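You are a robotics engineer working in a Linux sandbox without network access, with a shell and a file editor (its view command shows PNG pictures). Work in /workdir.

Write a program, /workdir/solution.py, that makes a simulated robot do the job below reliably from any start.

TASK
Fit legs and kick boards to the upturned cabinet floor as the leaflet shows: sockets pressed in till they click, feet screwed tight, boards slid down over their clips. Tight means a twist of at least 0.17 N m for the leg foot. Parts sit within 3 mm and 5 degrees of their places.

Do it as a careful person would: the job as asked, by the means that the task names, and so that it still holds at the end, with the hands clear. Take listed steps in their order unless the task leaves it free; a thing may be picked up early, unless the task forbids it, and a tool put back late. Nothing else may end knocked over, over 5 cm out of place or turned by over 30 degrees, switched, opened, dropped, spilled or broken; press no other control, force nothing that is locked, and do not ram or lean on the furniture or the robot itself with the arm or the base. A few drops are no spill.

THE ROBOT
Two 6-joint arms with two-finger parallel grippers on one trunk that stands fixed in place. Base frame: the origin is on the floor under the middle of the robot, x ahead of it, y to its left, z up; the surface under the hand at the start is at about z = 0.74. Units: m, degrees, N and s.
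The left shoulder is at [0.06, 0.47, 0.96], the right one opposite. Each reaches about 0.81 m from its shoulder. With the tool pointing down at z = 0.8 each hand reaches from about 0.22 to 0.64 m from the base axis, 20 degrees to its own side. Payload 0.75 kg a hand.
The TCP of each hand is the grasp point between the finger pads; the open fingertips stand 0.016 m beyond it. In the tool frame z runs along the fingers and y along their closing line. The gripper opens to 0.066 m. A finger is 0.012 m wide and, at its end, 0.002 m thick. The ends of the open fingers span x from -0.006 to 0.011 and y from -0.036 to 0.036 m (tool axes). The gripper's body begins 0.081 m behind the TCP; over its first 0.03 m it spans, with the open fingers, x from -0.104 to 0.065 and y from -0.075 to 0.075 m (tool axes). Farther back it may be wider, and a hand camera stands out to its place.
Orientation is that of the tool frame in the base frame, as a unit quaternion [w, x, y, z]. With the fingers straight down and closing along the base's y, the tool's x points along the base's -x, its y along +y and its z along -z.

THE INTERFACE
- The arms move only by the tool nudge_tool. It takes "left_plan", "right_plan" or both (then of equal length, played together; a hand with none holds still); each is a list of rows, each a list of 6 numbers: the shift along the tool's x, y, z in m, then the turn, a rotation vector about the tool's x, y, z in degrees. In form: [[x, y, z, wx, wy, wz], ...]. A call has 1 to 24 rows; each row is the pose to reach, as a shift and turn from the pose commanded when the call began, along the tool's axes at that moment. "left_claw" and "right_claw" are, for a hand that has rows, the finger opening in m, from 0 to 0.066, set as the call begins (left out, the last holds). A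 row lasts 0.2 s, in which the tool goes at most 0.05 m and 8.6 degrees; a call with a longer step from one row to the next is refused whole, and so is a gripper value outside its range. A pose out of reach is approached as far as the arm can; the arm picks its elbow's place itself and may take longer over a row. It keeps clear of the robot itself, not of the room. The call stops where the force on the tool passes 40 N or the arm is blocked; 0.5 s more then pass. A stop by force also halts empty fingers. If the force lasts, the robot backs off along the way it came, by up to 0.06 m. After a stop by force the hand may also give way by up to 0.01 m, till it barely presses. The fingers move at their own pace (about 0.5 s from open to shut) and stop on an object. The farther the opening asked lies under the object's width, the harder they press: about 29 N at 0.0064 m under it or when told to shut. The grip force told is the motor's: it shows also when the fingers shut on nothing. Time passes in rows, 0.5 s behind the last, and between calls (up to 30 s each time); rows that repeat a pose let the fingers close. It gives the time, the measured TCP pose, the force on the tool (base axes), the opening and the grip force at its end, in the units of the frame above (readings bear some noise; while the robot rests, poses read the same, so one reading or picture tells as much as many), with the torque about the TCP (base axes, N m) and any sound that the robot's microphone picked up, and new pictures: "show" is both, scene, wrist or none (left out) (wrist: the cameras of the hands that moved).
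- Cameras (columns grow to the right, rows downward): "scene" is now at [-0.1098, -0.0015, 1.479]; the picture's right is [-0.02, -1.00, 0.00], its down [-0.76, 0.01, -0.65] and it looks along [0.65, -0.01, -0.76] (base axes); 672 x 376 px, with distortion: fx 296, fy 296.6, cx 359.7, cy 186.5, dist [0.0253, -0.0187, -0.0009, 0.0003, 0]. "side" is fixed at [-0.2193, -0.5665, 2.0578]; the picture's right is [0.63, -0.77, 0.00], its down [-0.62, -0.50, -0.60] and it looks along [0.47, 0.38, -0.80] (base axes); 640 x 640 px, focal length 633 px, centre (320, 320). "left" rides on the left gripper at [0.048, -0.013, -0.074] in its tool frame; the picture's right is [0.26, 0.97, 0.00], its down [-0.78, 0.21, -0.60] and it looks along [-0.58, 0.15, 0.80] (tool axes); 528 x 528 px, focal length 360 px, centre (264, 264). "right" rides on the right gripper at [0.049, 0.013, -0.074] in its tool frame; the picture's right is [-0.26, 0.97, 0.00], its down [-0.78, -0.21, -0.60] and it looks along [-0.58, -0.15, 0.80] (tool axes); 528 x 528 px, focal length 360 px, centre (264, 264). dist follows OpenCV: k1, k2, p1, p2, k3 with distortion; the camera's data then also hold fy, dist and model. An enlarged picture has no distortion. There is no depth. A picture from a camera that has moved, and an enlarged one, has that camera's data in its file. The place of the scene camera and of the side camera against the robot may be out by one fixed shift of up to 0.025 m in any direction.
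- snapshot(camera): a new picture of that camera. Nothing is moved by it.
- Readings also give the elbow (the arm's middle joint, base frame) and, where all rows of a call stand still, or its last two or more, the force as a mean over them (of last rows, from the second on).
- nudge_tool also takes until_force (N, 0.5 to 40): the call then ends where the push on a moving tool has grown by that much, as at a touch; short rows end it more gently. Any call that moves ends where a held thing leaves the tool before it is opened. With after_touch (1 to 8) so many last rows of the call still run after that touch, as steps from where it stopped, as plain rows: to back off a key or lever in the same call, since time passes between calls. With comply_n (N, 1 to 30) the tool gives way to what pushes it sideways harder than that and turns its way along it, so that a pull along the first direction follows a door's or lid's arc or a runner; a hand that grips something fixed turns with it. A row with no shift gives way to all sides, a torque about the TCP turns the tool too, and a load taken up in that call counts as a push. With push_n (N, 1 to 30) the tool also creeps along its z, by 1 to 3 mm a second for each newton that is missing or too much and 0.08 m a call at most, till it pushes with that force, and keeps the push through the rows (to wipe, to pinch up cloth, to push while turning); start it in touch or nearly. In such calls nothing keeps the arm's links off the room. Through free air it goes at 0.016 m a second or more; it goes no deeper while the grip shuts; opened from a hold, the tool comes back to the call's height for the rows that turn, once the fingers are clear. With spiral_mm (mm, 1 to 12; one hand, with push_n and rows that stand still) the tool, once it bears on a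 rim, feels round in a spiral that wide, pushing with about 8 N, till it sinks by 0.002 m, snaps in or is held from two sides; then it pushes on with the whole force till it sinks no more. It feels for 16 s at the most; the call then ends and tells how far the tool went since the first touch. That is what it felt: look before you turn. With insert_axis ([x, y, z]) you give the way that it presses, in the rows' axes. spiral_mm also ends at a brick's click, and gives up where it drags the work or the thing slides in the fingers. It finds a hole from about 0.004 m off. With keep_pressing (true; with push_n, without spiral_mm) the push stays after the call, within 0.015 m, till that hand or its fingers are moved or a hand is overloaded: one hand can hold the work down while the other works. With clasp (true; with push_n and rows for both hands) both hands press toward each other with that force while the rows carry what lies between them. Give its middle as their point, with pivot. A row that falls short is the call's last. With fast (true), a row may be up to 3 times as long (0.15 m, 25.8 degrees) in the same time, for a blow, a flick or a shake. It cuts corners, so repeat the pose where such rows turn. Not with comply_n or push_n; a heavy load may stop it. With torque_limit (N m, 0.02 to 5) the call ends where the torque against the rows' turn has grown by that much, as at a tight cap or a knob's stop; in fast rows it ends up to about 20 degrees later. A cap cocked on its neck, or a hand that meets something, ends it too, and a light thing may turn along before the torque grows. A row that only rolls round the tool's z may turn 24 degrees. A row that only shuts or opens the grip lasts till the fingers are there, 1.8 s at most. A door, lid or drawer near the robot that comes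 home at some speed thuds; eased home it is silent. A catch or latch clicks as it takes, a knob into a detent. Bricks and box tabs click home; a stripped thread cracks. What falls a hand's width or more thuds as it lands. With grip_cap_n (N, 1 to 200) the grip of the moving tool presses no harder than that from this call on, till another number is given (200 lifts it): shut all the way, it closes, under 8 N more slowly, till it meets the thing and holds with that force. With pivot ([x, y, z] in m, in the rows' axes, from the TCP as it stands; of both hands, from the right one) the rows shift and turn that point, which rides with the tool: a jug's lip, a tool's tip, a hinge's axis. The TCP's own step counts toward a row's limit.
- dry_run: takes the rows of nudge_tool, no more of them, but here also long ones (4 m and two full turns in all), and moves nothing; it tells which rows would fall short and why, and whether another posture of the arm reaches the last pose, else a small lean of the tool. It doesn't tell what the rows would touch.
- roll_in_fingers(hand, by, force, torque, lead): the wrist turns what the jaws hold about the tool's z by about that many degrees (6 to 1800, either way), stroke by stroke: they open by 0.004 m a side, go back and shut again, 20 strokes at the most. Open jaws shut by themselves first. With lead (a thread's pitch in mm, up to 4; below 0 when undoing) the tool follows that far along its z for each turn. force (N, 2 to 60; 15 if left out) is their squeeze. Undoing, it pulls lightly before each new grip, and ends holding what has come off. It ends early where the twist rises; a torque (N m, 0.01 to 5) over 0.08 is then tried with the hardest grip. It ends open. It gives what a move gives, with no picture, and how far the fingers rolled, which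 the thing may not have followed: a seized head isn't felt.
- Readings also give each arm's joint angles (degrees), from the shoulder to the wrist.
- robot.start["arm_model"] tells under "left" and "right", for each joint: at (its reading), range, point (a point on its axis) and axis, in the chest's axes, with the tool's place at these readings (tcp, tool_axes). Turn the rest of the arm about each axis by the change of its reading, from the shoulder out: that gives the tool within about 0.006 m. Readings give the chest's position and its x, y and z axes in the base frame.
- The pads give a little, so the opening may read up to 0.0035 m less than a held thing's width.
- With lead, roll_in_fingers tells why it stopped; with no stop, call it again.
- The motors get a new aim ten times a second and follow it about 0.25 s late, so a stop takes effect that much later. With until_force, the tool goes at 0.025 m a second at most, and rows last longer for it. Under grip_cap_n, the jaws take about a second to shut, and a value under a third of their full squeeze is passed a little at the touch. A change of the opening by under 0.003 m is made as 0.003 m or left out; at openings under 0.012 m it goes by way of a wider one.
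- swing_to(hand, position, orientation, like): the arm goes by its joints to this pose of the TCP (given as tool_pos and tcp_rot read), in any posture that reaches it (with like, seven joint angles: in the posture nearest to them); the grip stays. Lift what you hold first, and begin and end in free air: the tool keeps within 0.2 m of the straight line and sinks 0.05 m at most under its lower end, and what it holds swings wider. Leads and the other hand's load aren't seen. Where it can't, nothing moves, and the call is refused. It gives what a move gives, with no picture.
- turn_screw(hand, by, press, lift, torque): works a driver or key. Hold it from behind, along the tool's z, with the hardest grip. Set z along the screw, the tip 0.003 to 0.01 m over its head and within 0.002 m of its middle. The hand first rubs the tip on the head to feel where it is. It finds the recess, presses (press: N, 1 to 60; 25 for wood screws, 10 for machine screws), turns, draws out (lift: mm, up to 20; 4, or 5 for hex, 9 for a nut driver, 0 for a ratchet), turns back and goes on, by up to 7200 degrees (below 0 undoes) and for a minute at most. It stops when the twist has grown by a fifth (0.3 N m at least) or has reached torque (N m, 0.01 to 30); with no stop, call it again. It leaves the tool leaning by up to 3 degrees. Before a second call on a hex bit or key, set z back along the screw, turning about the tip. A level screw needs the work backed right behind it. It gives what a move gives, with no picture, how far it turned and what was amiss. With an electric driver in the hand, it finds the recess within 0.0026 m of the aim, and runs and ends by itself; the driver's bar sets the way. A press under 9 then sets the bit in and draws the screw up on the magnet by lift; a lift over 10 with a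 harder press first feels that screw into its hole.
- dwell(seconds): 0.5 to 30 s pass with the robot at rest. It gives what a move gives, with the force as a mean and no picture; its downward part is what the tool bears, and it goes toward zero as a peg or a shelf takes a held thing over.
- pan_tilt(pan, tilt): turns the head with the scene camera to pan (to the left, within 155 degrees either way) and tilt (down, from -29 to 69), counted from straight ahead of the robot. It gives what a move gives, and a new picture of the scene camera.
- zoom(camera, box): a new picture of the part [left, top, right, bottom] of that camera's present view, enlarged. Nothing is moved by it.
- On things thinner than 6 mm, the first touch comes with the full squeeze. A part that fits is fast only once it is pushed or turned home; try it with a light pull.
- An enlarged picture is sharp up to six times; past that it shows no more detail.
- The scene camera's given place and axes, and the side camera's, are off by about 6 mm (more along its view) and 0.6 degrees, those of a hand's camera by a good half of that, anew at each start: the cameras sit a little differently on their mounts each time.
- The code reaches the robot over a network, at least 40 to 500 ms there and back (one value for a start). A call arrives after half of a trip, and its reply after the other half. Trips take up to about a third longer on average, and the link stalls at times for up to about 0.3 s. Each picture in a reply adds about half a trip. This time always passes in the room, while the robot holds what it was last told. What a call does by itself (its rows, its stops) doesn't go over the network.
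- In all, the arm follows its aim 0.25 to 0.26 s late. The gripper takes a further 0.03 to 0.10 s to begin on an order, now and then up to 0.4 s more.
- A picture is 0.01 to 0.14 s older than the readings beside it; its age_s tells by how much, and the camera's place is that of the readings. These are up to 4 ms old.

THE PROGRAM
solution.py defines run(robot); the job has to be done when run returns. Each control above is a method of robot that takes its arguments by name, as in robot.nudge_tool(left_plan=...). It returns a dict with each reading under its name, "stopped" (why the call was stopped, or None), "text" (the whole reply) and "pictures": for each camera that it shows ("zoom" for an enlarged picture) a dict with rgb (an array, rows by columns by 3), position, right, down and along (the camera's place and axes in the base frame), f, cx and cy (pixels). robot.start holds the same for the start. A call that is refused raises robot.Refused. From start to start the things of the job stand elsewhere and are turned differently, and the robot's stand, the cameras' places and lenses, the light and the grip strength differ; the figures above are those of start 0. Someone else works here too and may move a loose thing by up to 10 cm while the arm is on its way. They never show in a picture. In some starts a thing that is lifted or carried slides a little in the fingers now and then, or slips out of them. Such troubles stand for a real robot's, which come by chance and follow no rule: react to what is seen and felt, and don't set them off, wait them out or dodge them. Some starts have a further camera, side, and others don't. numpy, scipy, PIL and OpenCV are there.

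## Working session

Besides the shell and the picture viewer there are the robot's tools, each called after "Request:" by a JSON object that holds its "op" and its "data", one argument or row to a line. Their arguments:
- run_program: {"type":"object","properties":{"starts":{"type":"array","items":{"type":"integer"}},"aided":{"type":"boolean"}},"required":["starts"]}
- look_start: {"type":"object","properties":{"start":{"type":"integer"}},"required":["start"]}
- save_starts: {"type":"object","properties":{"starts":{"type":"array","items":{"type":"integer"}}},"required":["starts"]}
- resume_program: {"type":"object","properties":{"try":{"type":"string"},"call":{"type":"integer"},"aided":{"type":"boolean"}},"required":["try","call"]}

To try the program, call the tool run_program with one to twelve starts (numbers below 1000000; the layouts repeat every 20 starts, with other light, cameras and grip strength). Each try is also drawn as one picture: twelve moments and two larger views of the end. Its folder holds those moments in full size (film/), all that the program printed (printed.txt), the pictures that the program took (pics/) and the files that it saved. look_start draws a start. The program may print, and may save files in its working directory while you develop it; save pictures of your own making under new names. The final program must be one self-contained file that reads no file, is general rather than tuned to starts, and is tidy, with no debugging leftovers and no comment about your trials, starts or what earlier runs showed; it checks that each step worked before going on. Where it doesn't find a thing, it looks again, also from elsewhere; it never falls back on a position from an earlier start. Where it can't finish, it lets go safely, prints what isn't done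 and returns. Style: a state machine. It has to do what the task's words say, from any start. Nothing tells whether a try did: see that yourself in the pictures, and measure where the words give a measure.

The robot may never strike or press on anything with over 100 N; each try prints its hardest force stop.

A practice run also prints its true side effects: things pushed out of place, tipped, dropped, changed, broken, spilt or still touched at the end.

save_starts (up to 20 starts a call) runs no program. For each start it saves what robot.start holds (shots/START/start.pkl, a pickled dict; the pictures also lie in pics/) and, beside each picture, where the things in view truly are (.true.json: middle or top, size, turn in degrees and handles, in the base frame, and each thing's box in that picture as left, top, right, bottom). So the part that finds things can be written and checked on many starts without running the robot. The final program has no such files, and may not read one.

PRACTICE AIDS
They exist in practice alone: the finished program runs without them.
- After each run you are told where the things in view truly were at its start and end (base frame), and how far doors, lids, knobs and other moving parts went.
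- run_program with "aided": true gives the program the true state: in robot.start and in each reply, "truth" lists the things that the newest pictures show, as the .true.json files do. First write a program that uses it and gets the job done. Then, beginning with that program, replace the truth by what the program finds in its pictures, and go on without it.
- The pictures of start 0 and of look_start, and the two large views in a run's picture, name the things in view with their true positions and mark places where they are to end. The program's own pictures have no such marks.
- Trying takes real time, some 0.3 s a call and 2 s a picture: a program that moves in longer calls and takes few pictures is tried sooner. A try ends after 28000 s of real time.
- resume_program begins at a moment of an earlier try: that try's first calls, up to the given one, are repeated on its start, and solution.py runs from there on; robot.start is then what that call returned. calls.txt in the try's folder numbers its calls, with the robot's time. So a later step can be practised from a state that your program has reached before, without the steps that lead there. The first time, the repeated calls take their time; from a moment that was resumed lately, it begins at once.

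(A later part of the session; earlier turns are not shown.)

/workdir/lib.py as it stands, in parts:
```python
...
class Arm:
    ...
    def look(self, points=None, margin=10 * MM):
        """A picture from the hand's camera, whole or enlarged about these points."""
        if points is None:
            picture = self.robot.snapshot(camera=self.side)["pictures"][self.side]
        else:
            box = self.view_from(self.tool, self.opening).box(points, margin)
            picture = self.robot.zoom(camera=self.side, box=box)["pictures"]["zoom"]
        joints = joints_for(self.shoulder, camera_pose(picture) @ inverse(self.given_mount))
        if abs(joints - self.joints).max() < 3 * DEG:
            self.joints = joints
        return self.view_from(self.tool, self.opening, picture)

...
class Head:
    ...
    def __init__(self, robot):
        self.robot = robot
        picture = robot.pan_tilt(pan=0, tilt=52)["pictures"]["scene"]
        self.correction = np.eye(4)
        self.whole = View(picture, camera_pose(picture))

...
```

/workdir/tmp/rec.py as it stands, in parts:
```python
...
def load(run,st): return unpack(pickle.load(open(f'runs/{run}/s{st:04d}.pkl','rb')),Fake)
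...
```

```bash
cd /workdir && sed -n 325,360p src/p8_skills.py; cat runs/035_start99/pics/$(ls runs/035_start99/pics | grep zoom.json | sed -n 100p); echo; awk '$2>1050 && $2<1700' runs/035_start99/calls.txt | awk '{printf "%s:%s:%s ", $1,$2,substr($4,1,4)}'; echo; cat dev_rec.py; cat show.py
```

```text
    def survey_seat(self, seat):
        """Measure the load and its guides; give the load's pose at the entry that suits them best, and their mouths."""
        start = raised(self.world.home(seat), seat.depth)
        rates, errors, mouths = [], [], []
        for guide in self.world.guides(seat):
            mouth = self.world.mouth(seat, guide)
            self.travel(self.viewpoint(start, guide, mouth))
            view = self.measure_load()
            if seat.kind is POSTS and by_bore(self.frame, view)[2, 2] < 0:
                self.relabel(flipped(POST, (1, 0, 0)))
                raise Trouble("the post is held upside down")
            moved = self.measure_guide(guide, mouth)
            mouths.append((mouth, apply(moved, mouth[None])[0]))
            firm = guide.frame[None, :2, 1] if guide.kind in BOARDS else np.eye(2)
            rates += [*firm @ np.c_[np.eye(2), np.cross(UP, mouth - start[:3, 3])[:2]], [0, 0, 0.02]]
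            errors += [*firm @ (mouths[-1][1] - mouth)[:2], 0.02 * heading(moved)]
        if not mouths:
            raise Trouble(f"there is nothing to hold the {seat.kind.name}")
        x, y, angle = np.linalg.lstsq(rates, errors)[0]
        rise = np.mean([seen[2] - planned[2] for planned, seen in mouths])
        entry = shift(x, y, rise) @ spun(start, start[:3, 3], turn("z", angle / DEG))
        return entry, [(apply(inverse(start), planned[None])[0] * [1, 1, 0], seen) for planned, seen in mouths]

    def peck(self, entry):
        """Dip the nose into its guide; whether it went in. A socket's pegs are tight from the start."""
        hint, enough = np.array((1.0, 2.3) if self.load.kind is SOCKETS else (1.5, 4.5)) * MM
        self.send(self.stroke(entry, [8 * MM] * 2, 1) + self.stroke(entry, np.arange(7, -5, -1.5) * MM)
                  + self.stroke(entry, [-5.5 * MM] * 3, force=1.0))
        self.feel_load()
        if hint < self.sunk(entry) <= 4.5 * MM and not self.astray(entry):
            self.send(self.stroke(self.under(entry), np.array([-1.5, -3, -4, -4, -4]) * MM - self.sunk(entry), force=3.0))
            self.feel_load()
        return self.sunk(entry) > enough and not self.astray(entry)

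    def probe(self, entry, reach, guided=False):
        """Peck at an entry, and then round about it; give the pose at which the nose went in, or None.
{"position": [-0.1128, -0.0002, 1.4753], "right": [-0.0022, -1.0, 0.0], "down": [-0.7873, 0.0017, -0.6166], "along": [0.6166, -0.0013, -0.7873], "f": 1213.5, "cx": -440.0, "cy": 60.7, "age_s": 0.038}
458:1052.4:nudg 459:1054.0:nudg 460:1056.2:nudg 461:1056.3:zoom 462:1062.5:nudg 463:1066.7:nudg 464:1066.8:zoom 465:1069.7:nudg 466:1071.5:nudg 467:1073.1:nudg 468:1075.1:nudg 469:1080.5:nudg 470:1083.1:nudg 471:1083.9:swin 472:1084.0:zoom 473:1084.1:zoom 474:1092.6:nudg 475:1093.5:nudg 476:1093.6:zoom 477:1097.0:nudg 478:1099.4:nudg 479:1102.0:nudg 480:1103.6:nudg 481:1105.8:nudg 482:1105.9:zoom 483:1111.4:nudg 484:1114.2:nudg 485:1114.3:zoom 486:1114.8:zoom 487:1117.5:nudg 488:1120.7:nudg 489:1122.9:nudg 490:1125.1:nudg 491:1126.3:nudg 492:1127.3:nudg 493:1128.9:nudg 494:1130.9:nudg 495:1131.0:zoom 496:1136.4:nudg 497:1137.4:swin 498:1137.5:zoom 499:1137.6:zoom 500:1146.0:nudg 501:1146.1:zoom 502:1149.0:nudg 503:1151.7:nudg 504:1154.1:nudg 505:1155.7:nudg 506:1157.9:nudg 507:1158.0:zoom 508:1163.7:nudg 509:1166.5:nudg 510:1166.6:zoom 511:1167.0:zoom 512:1169.7:nudg 513:1172.9:nudg 514:1174.1:nudg 515:1175.2:nudg 516:1176.7:nudg 517:1178.8:nudg 518:1183.8:nudg 519:1184.6:swin 520:1184.7:zoom 521:1184.8:zoom 522:1191.4:nudg 523:1193.0:nudg 524:1193.1:zoom 525:1195.6:nudg 526:1201.2:nudg 527:1202.7:nudg 528:1206.2:nudg 529:1207.3:nudg 530:1207.4:zoom 531:1213.0:nudg 532:1214.6:nudg 533:1218.0:nudg 534:1219.2:nudg 535:1219.2:zoom 536:1224.9:nudg 537:1226.5:nudg 538:1230.0:nudg 539:1231.2:nudg 540:1231.3:zoom 541:1236.8:nudg 542:1238.4:nudg 543:1241.8:nudg 544:1243.0:nudg 545:1243.1:zoom 546:1248.7:nudg 547:1250.3:nudg 548:1253.7:nudg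 549:1254.9:nudg 550:1255.0:zoom 551:1260.7:nudg 552:1262.5:nudg 553:1265.9:nudg 554:1267.1:nudg 555:1267.2:zoom 556:1272.7:nudg 557:1274.3:nudg 558:1277.8:nudg 559:1279.0:nudg 560:1279.1:zoom 561:1284.7:nudg 562:1286.3:nudg 563:1289.7:nudg 564:1290.9:nudg 565:1291.0:zoom 566:1296.5:nudg 567:1298.1:nudg 568:1301.3:nudg 569:1302.5:nudg 570:1302.6:zoom 571:1308.1:nudg 572:1309.7:nudg 573:1313.1:nudg 574:1314.3:nudg 575:1314.4:zoom 576:1319.9:nudg 577:1321.5:nudg 578:1324.9:nudg 579:1326.2:nudg 580:1326.3:zoom 581:1331.8:nudg 582:1333.4:nudg 583:1336.8:nudg 584:1338.0:nudg 585:1338.1:zoom 586:1343.6:nudg 587:1345.2:nudg 588:1348.6:nudg 589:1349.8:nudg 590:1349.9:zoom 591:1353.6:nudg 592:1356.2:nudg 593:1359.8:nudg 594:1362.5:nudg 595:1367.9:nudg 596:1369.5:nudg 597:1372.9:nudg 598:1374.1:nudg 599:1374.2:zoom 600:1378.4:nudg 601:1380.8:nudg 602:1384.5:nudg 603:1387.1:nudg 604:1389.3:nudg 605:1394.2:nudg 606:1395.0:swin 607:1395.1:zoom 608:1395.2:zoom 609:1400.2:nudg 610:1400.3:zoom 611:1403.2:nudg 612:1405.6:nudg 613:1407.2:nudg 614:1409.4:nudg 615:1409.5:zoom 616:1415.3:nudg 617:1417.3:nudg 618:1417.4:zoom 619:1417.8:zoom 620:1420.7:nudg 621:1423.3:nudg 622:1426.0:nudg 623:1429.2:nudg 624:1430.8:nudg 625:1433.4:nudg 626:1436.6:nudg 627:1438.2:nudg 628:1440.8:nudg 629:1443.4:nudg 630:1446.6:nudg 631:1448.2:nudg 632:1450.8:nudg 633:1454.0:nudg 634:1455.6:nudg 635:1458.2:nudg 636:1461.4:nudg 637:1463.0:nudg 638:1465.6:nudg 639:1468.2:nudg 640:1471.4:nudg 641:1473.0:nudg 642:1475.6:nudg 643:1478.8:nudg 644:1480.4:nudg 645:1483.0:nudg 646:1486.2:nudg 647:1487.9:nudg 648:1490.1:nudg 649:1495.6:nudg 650:1497.6:nudg 651:1497.7:zoom 652:1498.0:zoom 653:1500.9:nudg 654:1503.5:nudg 655:1506.1:nudg 656:1509.3:nudg 657:1512.0:nudg 658:1514.6:nudg 659:1517.2:nudg 660:1520.1:nudg 661:1522.3:nudg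 662:1529.1:nudg 663:1529.2:zoom 664:1532.3:nudg 665:1533.6:nudg 666:1535.8:nudg 667:1541.4:nudg 668:1543.3:nudg 669:1543.4:zoom 670:1547.5:nudg 671:1550.2:nudg 672:1552.1:nudg 673:1553.7:nudg 674:1555.7:nudg 675:1561.1:nudg 676:1562.1:nudg 677:1562.9:swin 678:1563.0:zoom 679:1563.1:zoom 680:1563.8:zoom 681:1564.0:zoom 682:1564.1:zoom 683:1564.2:zoom 684:1564.4:zoom 685:1564.5:zoom 686:1581.8:nudg 687:1583.6:nudg 688:1583.7:snap 689:1592.9:nudg 690:1594.7:nudg 691:1595.5:swin 692:1598.5:nudg 693:1598.5:snap 694:1608.5:nudg 695:1609.3:swin 696:1613.6:nudg 697:1614.9:nudg 698:1615.0:snap 699:1624.3:nudg 700:1625.5:nudg 701:1626.3:swin 702:1629.3:nudg 703:1629.4:snap 704:1637.6:nudg 705:1638.4:swin 706:1642.2:nudg 707:1644.0:nudg 708:1644.1:snap 709:1653.1:nudg 710:1654.9:nudg 711:1655.7:swin 712:1658.5:nudg 713:1658.6:snap 714:1668.0:nudg 715:1668.8:swin 716:1671.7:nudg 717:1671.8:snap 718:1679.9:nudg 719:1680.7:swin 720:1682.9:nudg 721:1683.0:snap 722:1691.9:nudg 723:1692.7:swin 724:1694.9:nudg 725:1695.0:snap 726:1697.6:nudg 727:1698.4:swin 
import resource as _rs, pickle as _pk, time as _tm, traceback as _tb, base64 as _b64, sys as _sys, builtins as _bi
np.set_printoptions(precision=2, suppress=True, linewidth=170)
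KINDS = {k.name: k for k in PARTS + (STRIPS, RACKS, PANELS, CARDS)}
SHAPES = {id(k.shape): k.name for k in KINDS.values()}
RESUME = None
R = None
class Recorder:
    def __init__(s, robot, first=0):
        global R; R = s
        s._r = robot; s.start = robot.start; s.Refused = robot.Refused; s.log = []; s.n = first; s.t0 = _tm.time(); s.out = open('o.txt', 'w'); s.hands = []; s.time = 0; s.spent = 0; s.fits = []; s.stroke = None
    def __getattr__(s, name):
        f = getattr(s._r, name)
        def call(**k):
            t = _tm.time(); r = f(**k); s.n += 1; s.time = r.get('time_s', s.time); s.spent += _tm.time() - t
            s.log.append(dict(n=s.n, name=name, args=k, reply={a: b for a, b in r.items() if a not in ('pictures', 'text')}, aims=[h.aim for h in s.hands]))
            if r.get('heard') or r.get('stopped'): s.say('   !!', name, r.get('heard'), r.get('stopped'))
            return r
        return call
    def say(s, *a):
        _bi.print(f'[{s.n}]', *a, file=s.out, flush=True)
    def save(s, **more):
        _pk.dump(dict(log=s.log, **more), open('log.pkl', 'wb'))
def mmdeg(T): return pose_step(T) * np.repeat([1e3, 1 / DEG], 3)
def base_diff(a, b): return np.r_[(b[:3, 3] - a[:3, 3]) * 1e3, pose_step(b @ inverse(a))[3:] / DEG]
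def extra(r): return [l for l in r['text'].split('\n') if not l.startswith(('left_', 'right_', 'chest', 'head', 'time', 'left joints', 'right joints'))]
def pack_things(things): return [(t.kind.name, t.frame, SEATS.index(t.seat) if t.seat else None, t.score, t.fast) for t in things]
def unpack_things(rows): return [Thing(KINDS[n], f, None if s is None else SEATS[s], **dict(zip(('score', 'fast'), more))) for n, f, s, *more in rows]
def pack(job):
    w = job.world
    hands = [dict({k: v for k, v in h.__dict__.items() if k not in ('robot', 'world', 'load', 'lens')}, load=w.things.index(h.load) if h.load in w.things else None,
                  lens={k: v for k, v in h.lens.items() if k != 'rgb'}) for h in job.hands]
    v = job.head.whole
    return dict(n=R.n, hands=hands, things=pack_things(w.things), bench=w.bench, head=(job.head.correction, v.frame, v.focal, v.centre),
                seat=SEATS.index(job.routes.seat) if job.routes else None, counts=(job.setbacks, job.fetches, job.searches))
def unpack(d, robot):
    real = Hand.__init__; Hand.__init__ = lambda *a: None
    job = Job(robot); Hand.__init__ = real
    things = unpack_things(d['things']); w = job.world = World(things[0].frame); w.things += things[1:]; w.bench = d['bench']
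    for h, s in zip(job.hands, d['hands']):
        h.parked = False; h.wanted = s['aim']
        h.__dict__.update(s); h.robot, h.world, h.load = robot, w, None if s['load'] is None else w.things[s['load']]
        if not h.load: h.hold, h.nose = np.eye(4), PAD
        h.lens = dict(h.lens, rgb=np.zeros((528, 528, 3), np.uint8))
    job.head = Head.__new__(Head); c, f, focal, centre = d['head']; job.head.robot, job.head.correction = robot, c
    job.head.whole = View(dict(rgb=np.zeros((376, 672, 3), np.uint8), f=focal, cx=centre[0] + .5, cy=centre[1] + .5), f)
    job.routes = None if d['seat'] is None else Routes(w, job.hands, SEATS[d['seat']])
    job.setbacks, job.fetches, job.searches = d.get('counts', (0, 0, 0))
    return job
def pack_view(v):
    return dict(png=cv2.imencode('.png', v.rgb)[1], frame=v.frame, f=v.focal, cx=v.centre[0] + .5, cy=v.centre[1] + .5, **getattr(v, 'meta', {}))
def wrap(owner, name, before=None, after=None):
    real = getattr(owner, name, None)
    if real is None: return
    def call(*a, **k):
        if before: before(*a, **k)
        r = real(*a, **k)
        if after: after(r, *a, **k)
        return r
    setattr(owner, name, call)
def instrument():
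    real_locate, real_fit, count = locate, fit_shape, itertools.count()
    R.pending = []
    def record(who, shape, start, r, free, view, others):
        R.pending.append(dict(who=who, kind=SHAPES[id(shape)], start=start, found=r[0], share=r[1], free=free, view=view, others=[(SHAPES[id(s)], f, m) for s, f, m in others]))
    def loc(shape, view, frames, shifts, free, others=(), *a, **k):
        r = real_locate(shape, view, frames, shifts, free, others, *a, **k)
        record(_sys._getframe(1).f_code.co_name, shape, frames[len(frames) // 2], r, free, view, others); return r
    def fit(shape, frame, view, free=LEVEL, blurs=(1.5, 0.8, 0.5, 0.3), others=(), *a, **k):
        r = real_fit(shape, frame, view, free, blurs, others, *a, **k)
        if _sys._getframe(1).f_code.co_name == 'find_floor': R.floor_share = r[1]
        return r
    globals()['locate'], globals()['fit_shape'] = loc, fit
    def said(*a):
        if a and str(a[0]).startswith('Setback') and not isinstance(_sys.exc_info()[1], Trouble): R.say(_tb.format_exc())
        shares(); R.say('>>>', *a); _bi.print(*a) if not str(a[0]).startswith('Setback') else None
    globals()['print'] = said
    def shares(final=None):
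        if not R.pending: return ''
        best = max(R.pending, key=lambda d: d['share'])
        if final is not None: best = min(R.pending, key=lambda d: np.abs(d['found'] - final).sum())
        R.pending = []
        _pk.dump(dict({k: v for k, v in best.items() if k != 'view'}, views=[pack_view(best['view'])]), open(f'f{R.n:04d}_{next(count)}.pkl', 'wb'))
        return f"{best['share']:.2f}"
    def meta(v, h, *a, **k): v.meta = dict(tool=h.tool, gap=h.opening)
    wrap(Arm, 'look', after=meta)
    def keep_overview(v, *a, **k): _pk.dump(pack_view(v), open(f'ov{R.n:04d}.pkl', 'wb'))
    wrap(Head, 'overview', after=keep_overview)
    def state(job, *a, **k): _pk.dump(pack(job), open(f's{R.n:04d}.pkl', 'wb'))
    def chosen(r, job):
        p = job.pick; clock = f't={R.time:.0f} real={_tm.time() - R.t0:.0f}/{R.spent:.0f} mem={_rs.getrusage(0).ru_maxrss >> 10}'; R.save(last=pack(job))
        if r == job.fetch: R.say(f'== {p.thing.kind.name} #{SEATS.index(job.routes.seat)} {p.arm.side} at', (p.thing.middle * 1e3).round(), f'tilt {tilt_of(p.thing.frame @ p.approach):.0f} cost {p.cost:.1f}', clock)
        else: R.say('==', r.__name__, clock)
    def overdue(job):
        if _tm.time() - R.t0 > REAL_CAP and job.setbacks < MOST_SETBACKS: R.say('>>> OVERDUE'); job.fetches = MOST_FETCHES; job.doubted = None
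    wrap(Job, 'choose', state, chosen); wrap(Job, 'deliver', state); wrap(Job, 'choose', overdue); wrap(Job, 'unblock', None, chosen)
    def trouble(job):
        if _tm.time() - R.t0 > REAL_CAP: job.setbacks += 6
    wrap(Job, 'recover', trouble)
    def seen0(h, t): R.was = t.frame
    wrap(Hand, 'sight', seen0, lambda r, h, t: R.say('  seen', base_diff(R.was, t.frame).round(1), shares(t.frame)))
    def hold0(h, *a, **k): R.was = h.hold
    wrap(Hand, 'measure_load', hold0, lambda r, h, *a, **k: R.say('  in hand', base_diff(R.was, h.hold), f'gap {h.opening * 1e3:.1f}', shares(h.load.frame)))
    wrap(Hand, 'measure_guide', None, lambda r, h, g, m: R.say('  guide', g.kind.name, ((apply(r, m[None])[0] - m) * 1e3).round(1), (pose_step(r)[3:] / DEG).round(1), shares()))
    wrap(Hand, 'gauge', None, lambda r, h, t, *a: R.say(f'  gauge {t.kind.name} {r * 1e3:.1f}', shares()))
    wrap(Hand, 'turn_wheel', None, lambda r, h, tools, sq: R.say(f'  wheel n={len(tools)} sq={sq} twist {r:.2f}', (h.offset(tools[0]) * np.repeat([1e3, 1 / DEG], 3)).round(1)))
    wrap(Hand, 'screw', lambda h, f, sweep: R.say(f'  screw #{SEATS.index(f.seat)} {h.side} sweep {len(sweep) * SWEEP_STEP} tilt {tilt_of(sweep[0]):.0f}'))
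    wrap(Hand, 'tamp', lambda h, t, tool: (setattr(R, 'entry', tool), R.say(f'  tamp #{SEATS.index(t.seat)} {h.side} tilt {tilt_of(tool):.0f}')))
    wrap(Hand, 'set_down', lambda h, f: (setattr(R, 'entry', None), R.say('  set down at', (f[:3, 3] * 1e3).round())))
    wrap(Hand, 'take', lambda *a: setattr(R, 'entry', None))
    def seat1(r, h, seat): e = R.entry = r[0]; t = e @ inverse(h.hold); R.say('  entry', base_diff(raised(h.world.floor @ seat.frame, seat.depth), e)[[0, 1, 2, 5]], f'tilt {tilt_of(t):.0f}', (h.solve(t) / DEG).round())
    wrap(Hand, 'probe', lambda h, e, *a, **k: setattr(R, 'entry', e)); wrap(Hand, 'thread_rails', lambda *a: setattr(R, 'entry', None), lambda e, *a: setattr(R, 'entry', e))
    wrap(Hand, 'survey_seat', after=seat1)
    def stroke0(h, tool, heights, way=-1, force=0.0, *a, **k): R.stroke = (R.entry if getattr(R, 'entry', None) is not None else tool, heights[-1], force if h.load or force else -1)
    wrap(Hand, 'stroke', stroke0)
    def sent(r, h, *a, **k):
        if R.stroke:
            tool, height, force = R.stroke
            R.say(f'    to {height * 1e3:.1f} F{force:.0f}:' if force >= 0 else '    free', (h.offset(tool) * np.repeat([1e3, 1 / DEG], 3)).round(1), h.force.round())
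        R.stroke = None
    wrap(Arm, 'send', after=sent)
    wrap(Hand, 'park', lambda h: setattr(R, 'entry', None) if not h.parked else None)
    def rev0(f): R.was = list(f.world.things)
    wrap(Finder, 'review', rev0, lambda r, f: r and R.say('  GONE', [(t.kind.name, (t.middle[:2] * 1e3).round().tolist(), round(t.score, 2)) for t in R.was if t not in f.world.things]))
    wrap(Finder, 'complete', rev0, lambda r, f: R.say('  NEW', [(t.kind.name[:6], *(t.middle[:2] * 1e3).round().astype(int).tolist(), round(float(t.score), 2), 'up' if t.kind.upright(t.frame) else 'LYING') for t in f.world.things if t not in R.was and (len(R.was) > 1 or t.score < .5)], 'missing', [k.name for k in PARTS if f.world.missing(k)]))
    def judged(r, f, t):
        seat = SEATS[16 + (*BOARDS, TRIMS).index(t.kind)]; m = pose(t.kind.shape.middle)
        R.say('  judge', t.kind.name, mmdeg(inverse(f.world.home(seat) @ m) @ t.frame @ m)[[0, 1, 2, 5]].round(1), f'twist {t.twist / DEG:.1f} seat {t.seat is not None} fast {t.fast} askew {t.askew}')
        _pk.dump(pack_view(f.view), open(f'z{R.n:04d}.pkl', 'wb'))
        if t.kind is TRIMS and FORCE_SHIFT and not t.tries: t.askew = True
    wrap(Finder, 'judge', None, judged)
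    wrap(Hand, 'lower', lambda h, s, e: setattr(R, 'entry', e))
    wrap(Hand, 'settle', lambda h, g: (setattr(R, 'entry', g), R.say('  settle')))
    real_bore = by_bore
    def bore(frame, *a):
        r = real_bore(frame, *a)
        if r is not frame: R.say('  >>> FLIPPED')
        return r
    globals()['by_bore'] = bore
    wrap(Hand, 'touch_boards', lambda h, e: setattr(R, 'entry', leaning(e, 0, 0)), lambda r, h, e: R.say(f'  touch {(r - e)[2, 3] * 1e3:.1f}'))
    wrap(Hand, 'spread_boards', lambda h, e, p: setattr(R, 'entry', leaning(e, 0, 0)), lambda r, h, e, p: (R.say(f'  spread {p} {r}', (h.joints / DEG).round()), _pk.dump(pack_view(h.look()), open(f'h{R.n:04d}.pkl', 'wb'))))
    wrap(Hand, 'hook_trim', None, lambda r, h, e, p: R.say('  hooked', r is not None, (h.offset(e) * np.repeat([1e3, 1 / DEG], 3)).round(1), h.force.round()))
    wrap(World, 'move_floor', lambda w, f: R.say('  floor', base_diff(w.floor, f)[[0, 1, 5]], f'{R.floor_share:.2f}'))
def begin(robot):
    d = _pk.loads(_b64.b64decode(RESUME)) if RESUME else None
    robot = Recorder(robot, d['n'] if d else 0); instrument()
    job = unpack(d, robot) if d else Job(robot); robot.hands = job.hands
    return robot, job
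def resume_state(job):
    hand = next((h for h in job.hands if h.load), None)
    if not hand: return job.choose
    grip = inverse(hand.hold); r = job.routes
    k = np.abs(r.twins[:, None] @ r.grips - grip).sum((2, 3)).min(0).argmin()
    hand.load.origin = hand.load.frame
    job.pick = Pick(0, hand.load, hand, grip, grip, k, hand.width, hand.width + .01)
    return job.deliver
MOST_SETBACKS = 22
FORCE_SHIFT = False
REAL_CAP = 7200
def main(robot, job):
    job.run(resume_state(job) if RESUME else job.calibrate)
def run(robot):
    robot, job = begin(robot)
    try: main(robot, job)
    except Exception: robot.say(_tb.format_exc()); _bi.print(_tb.format_exc()[-300:])
    robot.say(f'END t={robot.time:.0f} real={_tm.time() - robot.t0:.0f}/{robot.spent:.0f}'); robot.save(last=pack(job) if job.world else None)
"""show.py RUN call[_k] ... : overlays of the fits made at these calls -> tmp/s.jpg"""
from dv import *
import sys
def unview(d):
    v=View(dict(d,rgb=cv2.imdecode(d['png'],1)),d['frame']); v.d=d
    if 'gap' in d: v.screens=[(Hulls(finger(1,d['gap'])+finger(-1,d['gap'])),d['tool'],2.5*MM)]
    return v
def fits(run,pat):
    for f in sorted(glob.glob(f'runs/{run}/f{pat or "[0-9]"}*.pkl'),key=lambda f:(f.split('/')[-1][:5],int(f.split('_')[-1][:-4]))):
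        d=pickle.load(open(f,'rb')); d['views']=[unview(v) for v in d['views']]; d['others']=[(KINDS[n].shape,fr,m) for n,fr,m in d['others']]; d['shape']=KINDS[d['kind']].shape; d['name']=f.split('/')[-1][1:-4]
        yield d
if __name__=='__main__':
    ims=[]
    for c in sys.argv[2:]:
        for d in fits(sys.argv[1],c.zfill(4) if '_' not in c else c.split('_')[0].zfill(4)+'_'+c.split('_')[1]):
            for v in d['views']:
                I=draw(v,[(d['shape'],d['found'])],1,d['others']); cv2.putText(I,f"{d['name']} {d['who']} {d['share']:.2f}",(4,16),0,.5,(255,255,0),1); ims.append(I)
    grid(ims,min(len(ims),3 if len(ims)<7 else 4),'tmp/s.jpg',1 if len(ims)<7 else .8)
```

```bash
cd /workdir && cat > sheet.py <<'E'
"""sheet.py RUN a b [cols] : contact sheet of the pictures taken in calls a..b (or a comma list) -> tmp/s.jpg"""
import sys,glob,json,cv2,numpy as np
run=sys.argv[1]
fs=sorted(glob.glob(f'runs/{run}/pics/*.png'),key=lambda f:int(f.split('/')[-1].split('_')[0]))
num=lambda f:int(f.split('/')[-1].split('_')[0])
if ',' in sys.argv[2]: want=set(map(int,sys.argv[2].strip(',').split(','))); rest=sys.argv[3:]
else: want=set(range(int(sys.argv[2]),int(sys.argv[3])+1)); rest=sys.argv[4:]
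fs=[f for f in fs if num(f) in want]; cols=int(rest[0]) if rest else 4; W=1400//cols
ims=[]
for f in fs:
    I=cv2.imread(f); j=json.load(open(f[:-3]+'json')); s=W/max(I.shape[:2]); I=cv2.resize(I,None,fx=s,fy=s,interpolation=cv2.INTER_AREA)
    C=np.zeros((W,W,3),np.uint8); C[:I.shape[0],:I.shape[1]]=I[:W,:W]
    cv2.putText(C,f"{num(f)} {np.round(np.array(j['position'])*1000).astype(int).tolist()}",(3,14),0,.45,(0,255,255),1); ims.append(C)
while len(ims)%cols: ims.append(np.zeros((W,W,3),np.uint8))
cv2.imwrite('tmp/s.jpg',np.vstack([np.hstack(ims[i:i+cols]) for i in range(0,len(ims),cols)]),[1,82])
E
python3 sheet.py 035_start99 607 681 4
```

```text
(no output)
```

View /workdir/tmp/s.jpg

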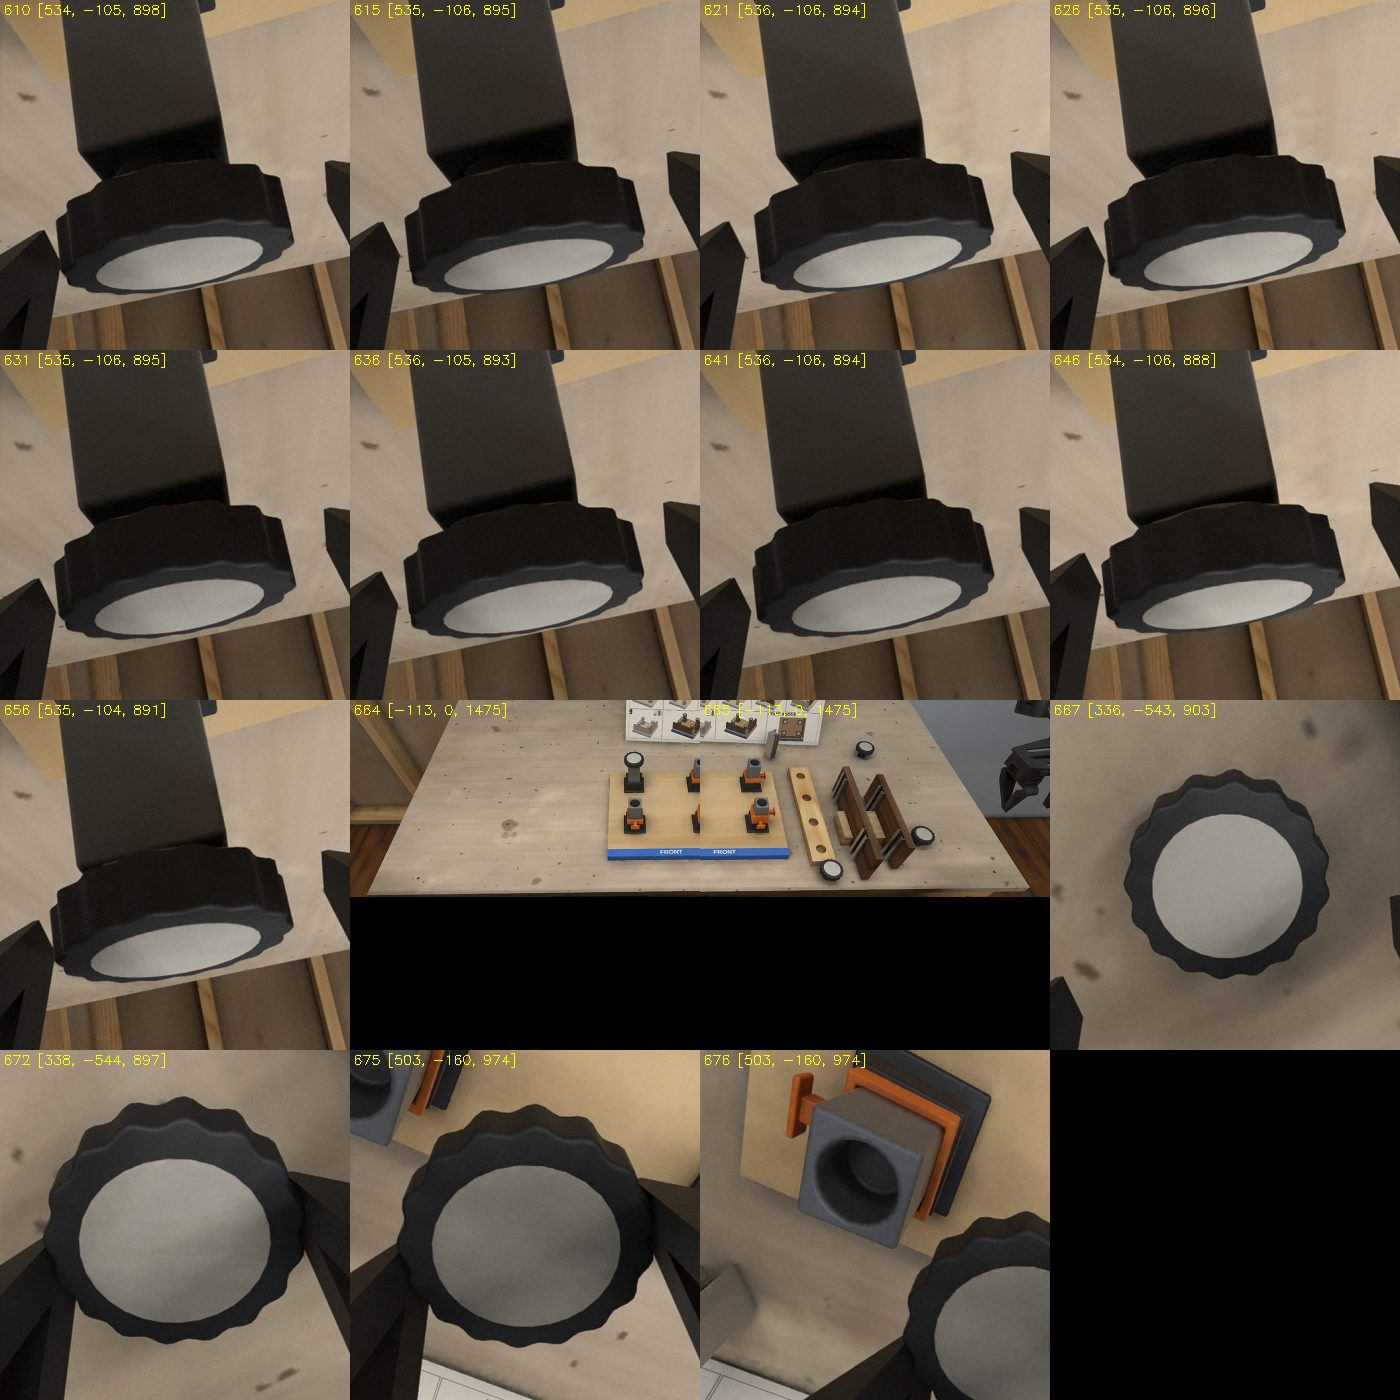

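```bash
cd /workdir && cat > sheet.py <<'E'
"""sheet.py RUN a b [cols] : contact sheet of the pictures taken in calls a..b (or a comma list) -> tmp/s.jpg"""
import sys,glob,json,cv2,numpy as np
def pictures(run):
    num=lambda f:int(f.split('/')[-1].split('_')[0])
    fs=sorted([f for f in glob.glob(f'runs/{run}/pics/*.png') if num(f)],key=num)
    calls=[l.split() for l in open(f'runs/{run}/calls.txt')]
    calls=[(int(c[0]),float(c[1])) for c in calls if c[3] in('zoom','snapshot','pan_tilt')]
    return fs,calls
if __name__=='__main__':
    fs,calls=pictures(sys.argv[1]); print(len(fs),len(calls))
    if ',' in sys.argv[2]: want=set(map(int,sys.argv[2].strip(',').split(','))); rest=sys.argv[3:]
    else: want=set(range(int(sys.argv[2]),int(sys.argv[3])+1)); rest=sys.argv[4:]
    cols=int(rest[0]) if rest else 4; W=1400//cols
    ims=[]
    for f,(n,t) in zip(fs,calls):
        if n not in want: continue
        I=cv2.imread(f); j=json.load(open(f[:-3]+'json')); s=W/max(I.shape[:2]); I=cv2.resize(I,None,fx=s,fy=s,interpolation=cv2.INTER_AREA)
        C=np.zeros((W,W,3),np.uint8); C[:I.shape[0],:I.shape[1]]=I[:W,:W]
        cv2.putText(C,f"{n} ({f.split('/')[-1].split('_')[0]}) {np.round(np.array(j['position'])*1000).astype(int).tolist()}",(3,14),0,.45,(0,255,255),1); ims.append(C)
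    while len(ims)%cols: ims.append(np.zeros((W,W,3),np.uint8))
    cv2.imwrite('tmp/s.jpg',np.vstack([np.hstack(ims[i:i+cols]) for i in range(0,len(ims),cols)]),[1,82])
E
python3 sheet.py 035_start99 645 690 4; python3 - <<'E'
from sheet import *
fs,calls=pictures('035_start99')
last=None
for f,(n,t) in zip(fs,calls):
    d=int(f.split('/')[-1].split('_')[0])-n
    if d!=last: print(n,d,end=' | '); last=d
E
```

```text
586 586
3 0 | 8 1 | 12 2 | 16 3 | 20 4 | 26 5 | 28 6 | 35 8 | 39 9 | 43 10 | 47 11 | 51 12 | 55 13 | 59 14 | 69 15 | 74 16 | 77 17 | 94 21 | 98 22 | 103 23 | 122 26 | 130 27 | 146 29 | 154 30 | 165 31 | 169 32 | 177 33 | 190 34 | 194 35 | 213 36 | 220 37 | 236 38 | 245 39 | 259 40 | 281 41 | 289 42 | 305 43 | 327 44 | 338 45 | 358 46 | 366 47 | 382 48 | 406 49 | 415 50 | 438 51 | 455 52 | 482 53 | 507 54 | 535 55 | 565 56 | 599 57 | 651 58 | 663 59 | 688 60 | 717 61 | 746 62 | 778 63 | 814 64 | 847 65 | 885 66 | 932 67 | 961 68 | 1013 69 | 1051 70 | 1104 71 | 1151 72 | 1203 73 | 1248 74 | 1315 75 | 1374 76 | 1416 77 | 1488 78 | 1552 79 | 1637 80 | 
```

View /workdir/tmp/s.jpg

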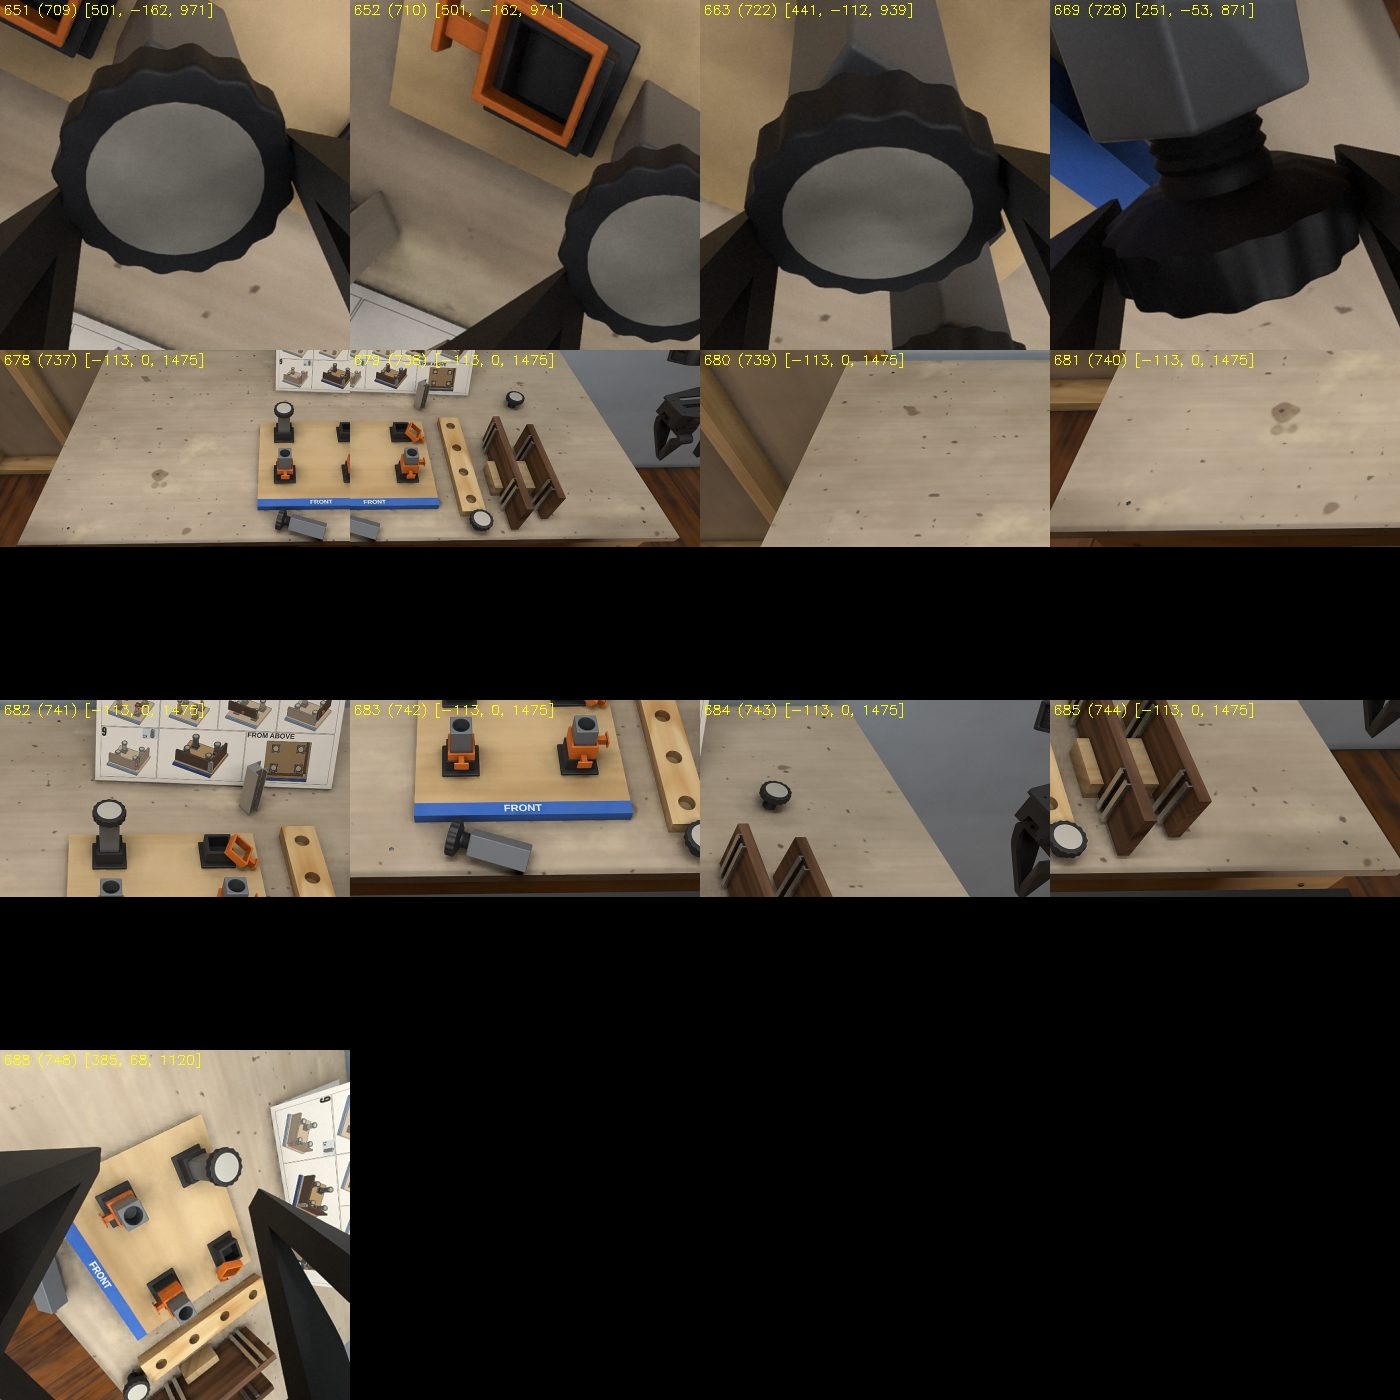

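```bash
cd /workdir && python3 - <<'E'
from sheet import *
import json
for run in ('035_start97','035_start92'):
    fs,calls=pictures(run); print(run,len(fs),len(calls))
    s=''
    for f,(n,t) in zip(fs,calls):
        j=json.load(open(f[:-3]+'json')); p=np.round(np.array(j['position'])*1000).astype(int).tolist()
        if run.endswith('97') and 215<n<345 or run.endswith('92') and 1010<n<1200: s+=f"{n}:{'H' if p[2]>1400 else p} "
    print(s)
E
awk '$1>270 && $1<330' runs/035_start97/calls.txt | awk '{printf "%s:%s:%s ", $1,$2,substr($4,1,4)}'
```

```text
035_start97 251 251
218:[540, -110, 894] 224:[555, -109, 886] 226:[411, -42, 907] 227:[411, -42, 907] 238:[459, 0, 906] 242:H 243:H 247:[417, 93, 941] 252:[443, 98, 935] 257:[568, -175, 950] 258:[567, -175, 950] 268:[547, -219, 947] 272:H 273:H 275:[480, 198, 919] 280:[486, 198, 913] 282:[441, 63, 930] 283:[441, 63, 930] 291:[400, 43, 931] 295:H 296:H 298:[510, 269, 926] 304:[513, 276, 921] 306:[240, 80, 910] 315:H 316:H 319:[241, 41, 926] 324:[244, 36, 914] 330:H 331:H 332:H 333:H 334:H 335:H 336:H 337:H 339:[330, 249, 997] 343:[375, -151, 1144] 
035_start92 396 396
1015:H 1016:H 1017:H 1018:H 1019:H 1020:H 1021:H 1022:H 1023:H 1024:H 1027:[377, 62, 1118] 1032:[376, -149, 1146] 1037:[470, 110, 1031] 1042:[468, -325, 1056] 1047:[485, 311, 1120] 1052:[476, -403, 1146] 1057:H 1058:H 1059:H 1060:H 1061:H 1062:H 1063:H 1064:H 1065:H 1066:H 1068:[374, 284, 1017] 1072:[196, -121, 991] 1077:[620, 277, 1025] 1082:[355, -226, 995] 1087:[600, 509, 987] 1092:[285, -457, 996] 1095:[653, -207, 891] 1100:H 1101:H 1102:H 1103:H 1104:H 1105:H 1106:H 1107:H 1108:H 1109:H 1111:[209, 51, 979] 1115:[260, -302, 970] 1119:[413, 101, 1042] 1123:[464, -183, 1123] 1127:[332, 392, 991] 1131:[403, -682, 999] 1135:[158, 298, 963] 1139:[192, -643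, 975] 1143:[216, 325, 988] 1147:[184, -646, 994] 1152:H 1153:H 1154:H 1155:H 1156:H 1157:H 1158:H 1159:H 1160:H 1161:H 1164:[380, 63, 1121] 1169:[378, -151, 1145] 1174:[474, 109, 1033] 1179:[467, -322, 1058] 1184:[485, 313, 1118] 1189:[477, -403, 1145] 1193:[299, 285, 1149] 1198:[555, -690, 1016] 
271:629.7:swin 272:630.1:zoom 273:630.6:zoom 274:638.5:nudg 275:638.8:zoom 276:641.9:nudg 277:644.6:nudg 278:646.4:nudg 279:648.9:nudg 280:649.2:zoom 281:655.2:nudg 282:655.5:zoom 283:656.3:zoom 284:659.5:nudg 285:663.0:nudg 286:665.5:nudg 287:667.0:nudg 288:668.2:nudg 289:670.1:nudg 290:672.4:nudg 291:672.8:zoom 292:678.6:nudg 293:680.5:nudg 294:681.5:swin 295:681.9:zoom 296:682.4:zoom 297:695.8:nudg 298:696.1:zoom 299:699.2:nudg 300:702.1:nudg 301:704.8:nudg 302:706.6:nudg 303:709.1:nudg 304:709.5:zoom 305:715.9:nudg 306:716.2:zoom 307:719.4:nudg 308:722.3:nudg 309:724.3:nudg 310:726.1:nudg 311:728.4:nudg 312:734.0:nudg 313:735.3:nudg 314:736.4:swin 315:736.7:zoom 316:737.2:zoom 317:748.3:nudg 318:750.7:nudg 319:751.0:zoom 320:754.1:nudg 321:756.7:nudg 322:758.8:nudg 323:761.2:nudg 324:761.5:zoom 325:766.9:nudg 326:768.6:nudg 327:771.0:nudg 328:773.7:nudg 329:774.8:swin 
```

View /workdir/runs/035_start92/film.png

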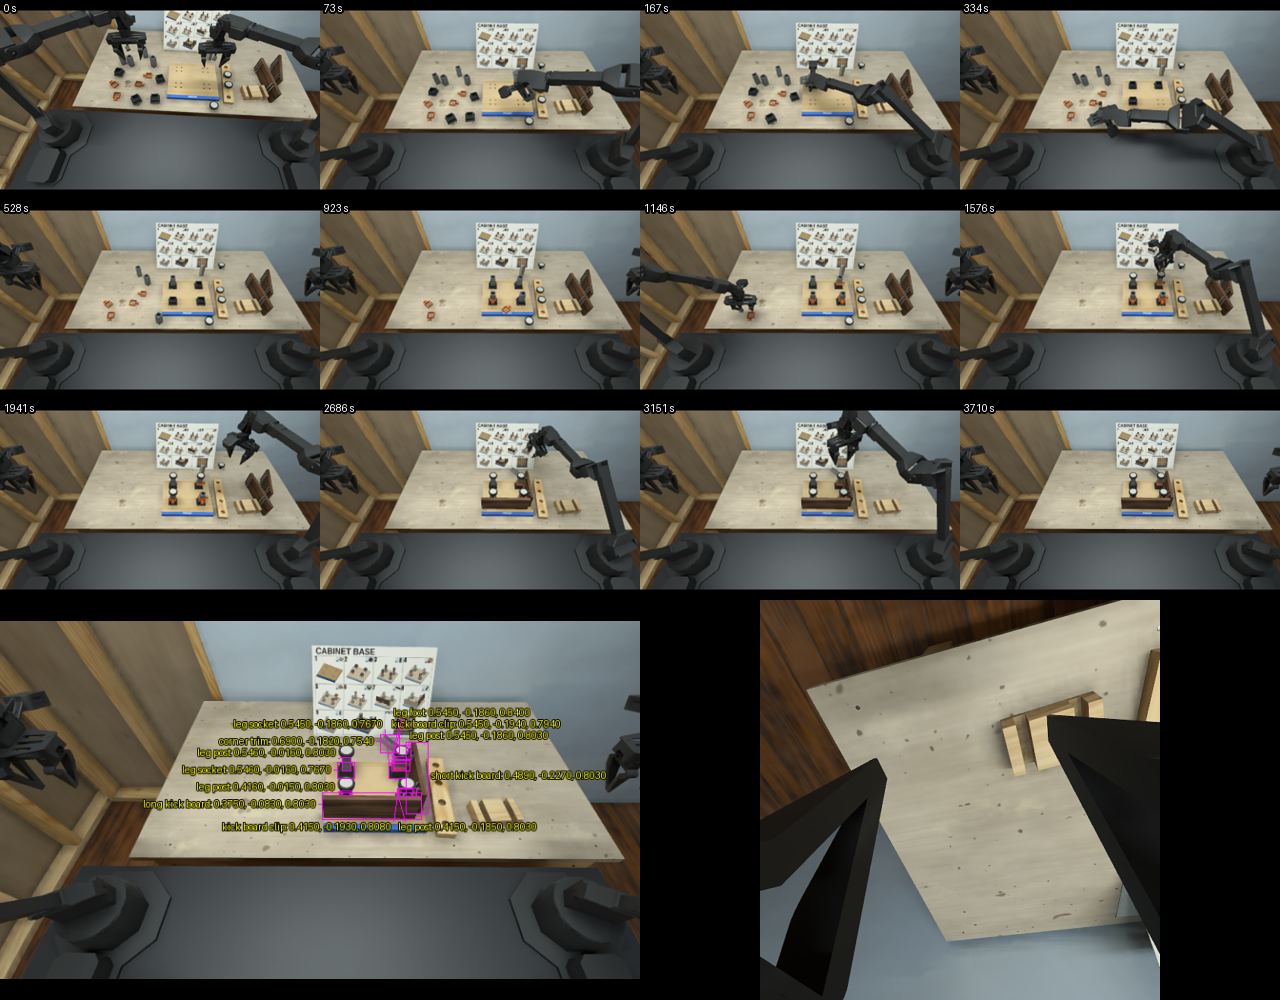

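```bash
cd /workdir && python3 - <<'E'
from sheet import *
import json
fs,calls=pictures('035_start92'); s=''
for f,(n,t) in zip(fs,calls):
    j=json.load(open(f[:-3]+'json')); p=np.round(np.array(j['position'])*1000).astype(int).tolist()
    if 930<n<1016 or n>1200 and p[2]<950: s+=f"{n}:{'H' if p[2]>1400 else p} "
print(s)
E
awk '$1>965 && $1<1016' runs/035_start92/calls.txt | awk '{printf "%s:%s:%s ", $1,$2,substr($4,1,4)}'; python3 sheet.py 035_start97 306,315,319,324,330,331,335, 4; cp tmp/s.jpg tmp/s1.jpg
```

```text
931:H 934:[358, -128, 959] 947:[358, -130, 947] 951:H 952:H 953:H 955:[479, -588, 946] 960:[476, -586, 934] 962:[477, -255, 1001] 963:[477, -255, 1001] 965:[379, -255, 986] 966:[379, -255, 986] 971:[427, -217, 965] 973:[425, -217, 950] 980:[424, -218, 949] 983:H 984:H 985:H 986:H 988:[439, -216, 959] 997:[442, -218, 945] 1000:H 1001:H 1002:H 1003:H 1005:[580, -234, 936] 1015:H 1271:[662, -302, 880] 1275:[678, -278, 894] 1278:[655, -365, 825] 1299:[644, -278, 870] 
966:2275.1:zoom 967:2276.7:nudg 968:2279.4:nudg 969:2282.1:nudg 970:2285.4:nudg 971:2285.6:zoom 972:2289.3:nudg 973:2289.4:zoom 974:2292.1:nudg 975:2294.3:nudg 976:2296.7:nudg 977:2299.3:nudg 978:2301.0:nudg 979:2303.1:nudg 980:2303.4:zoom 981:2308.5:nudg 982:2309.3:swin 983:2309.5:zoom 984:2309.8:zoom 985:2310.5:zoom 986:2310.8:zoom 987:2316.5:nudg 988:2316.7:zoom 989:2319.5:nudg 990:2322.0:nudg 991:2323.7:nudg 992:2326.4:nudg 993:2329.1:nudg 994:2331.8:nudg 995:2334.8:nudg 996:2336.8:nudg 997:2337.0:zoom 998:2342.3:nudg 999:2343.2:swin 1000:2343.3:zoom 1001:2343.6:zoom 1002:2344.2:zoom 1003:2344.5:zoom 1004:2350.9:nudg 1005:2351.1:zoom 1006:2354.3:nudg 1007:2357.0:nudg 1008:2359.5:nudg 1009:2361.2:nudg 1010:2363.2:nudg 1011:2365.0:nudg 1012:2367.3:nudg 1013:2371.6:nudg 1014:2372.5:swin 1015:2372.7:zoom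 251 251
```

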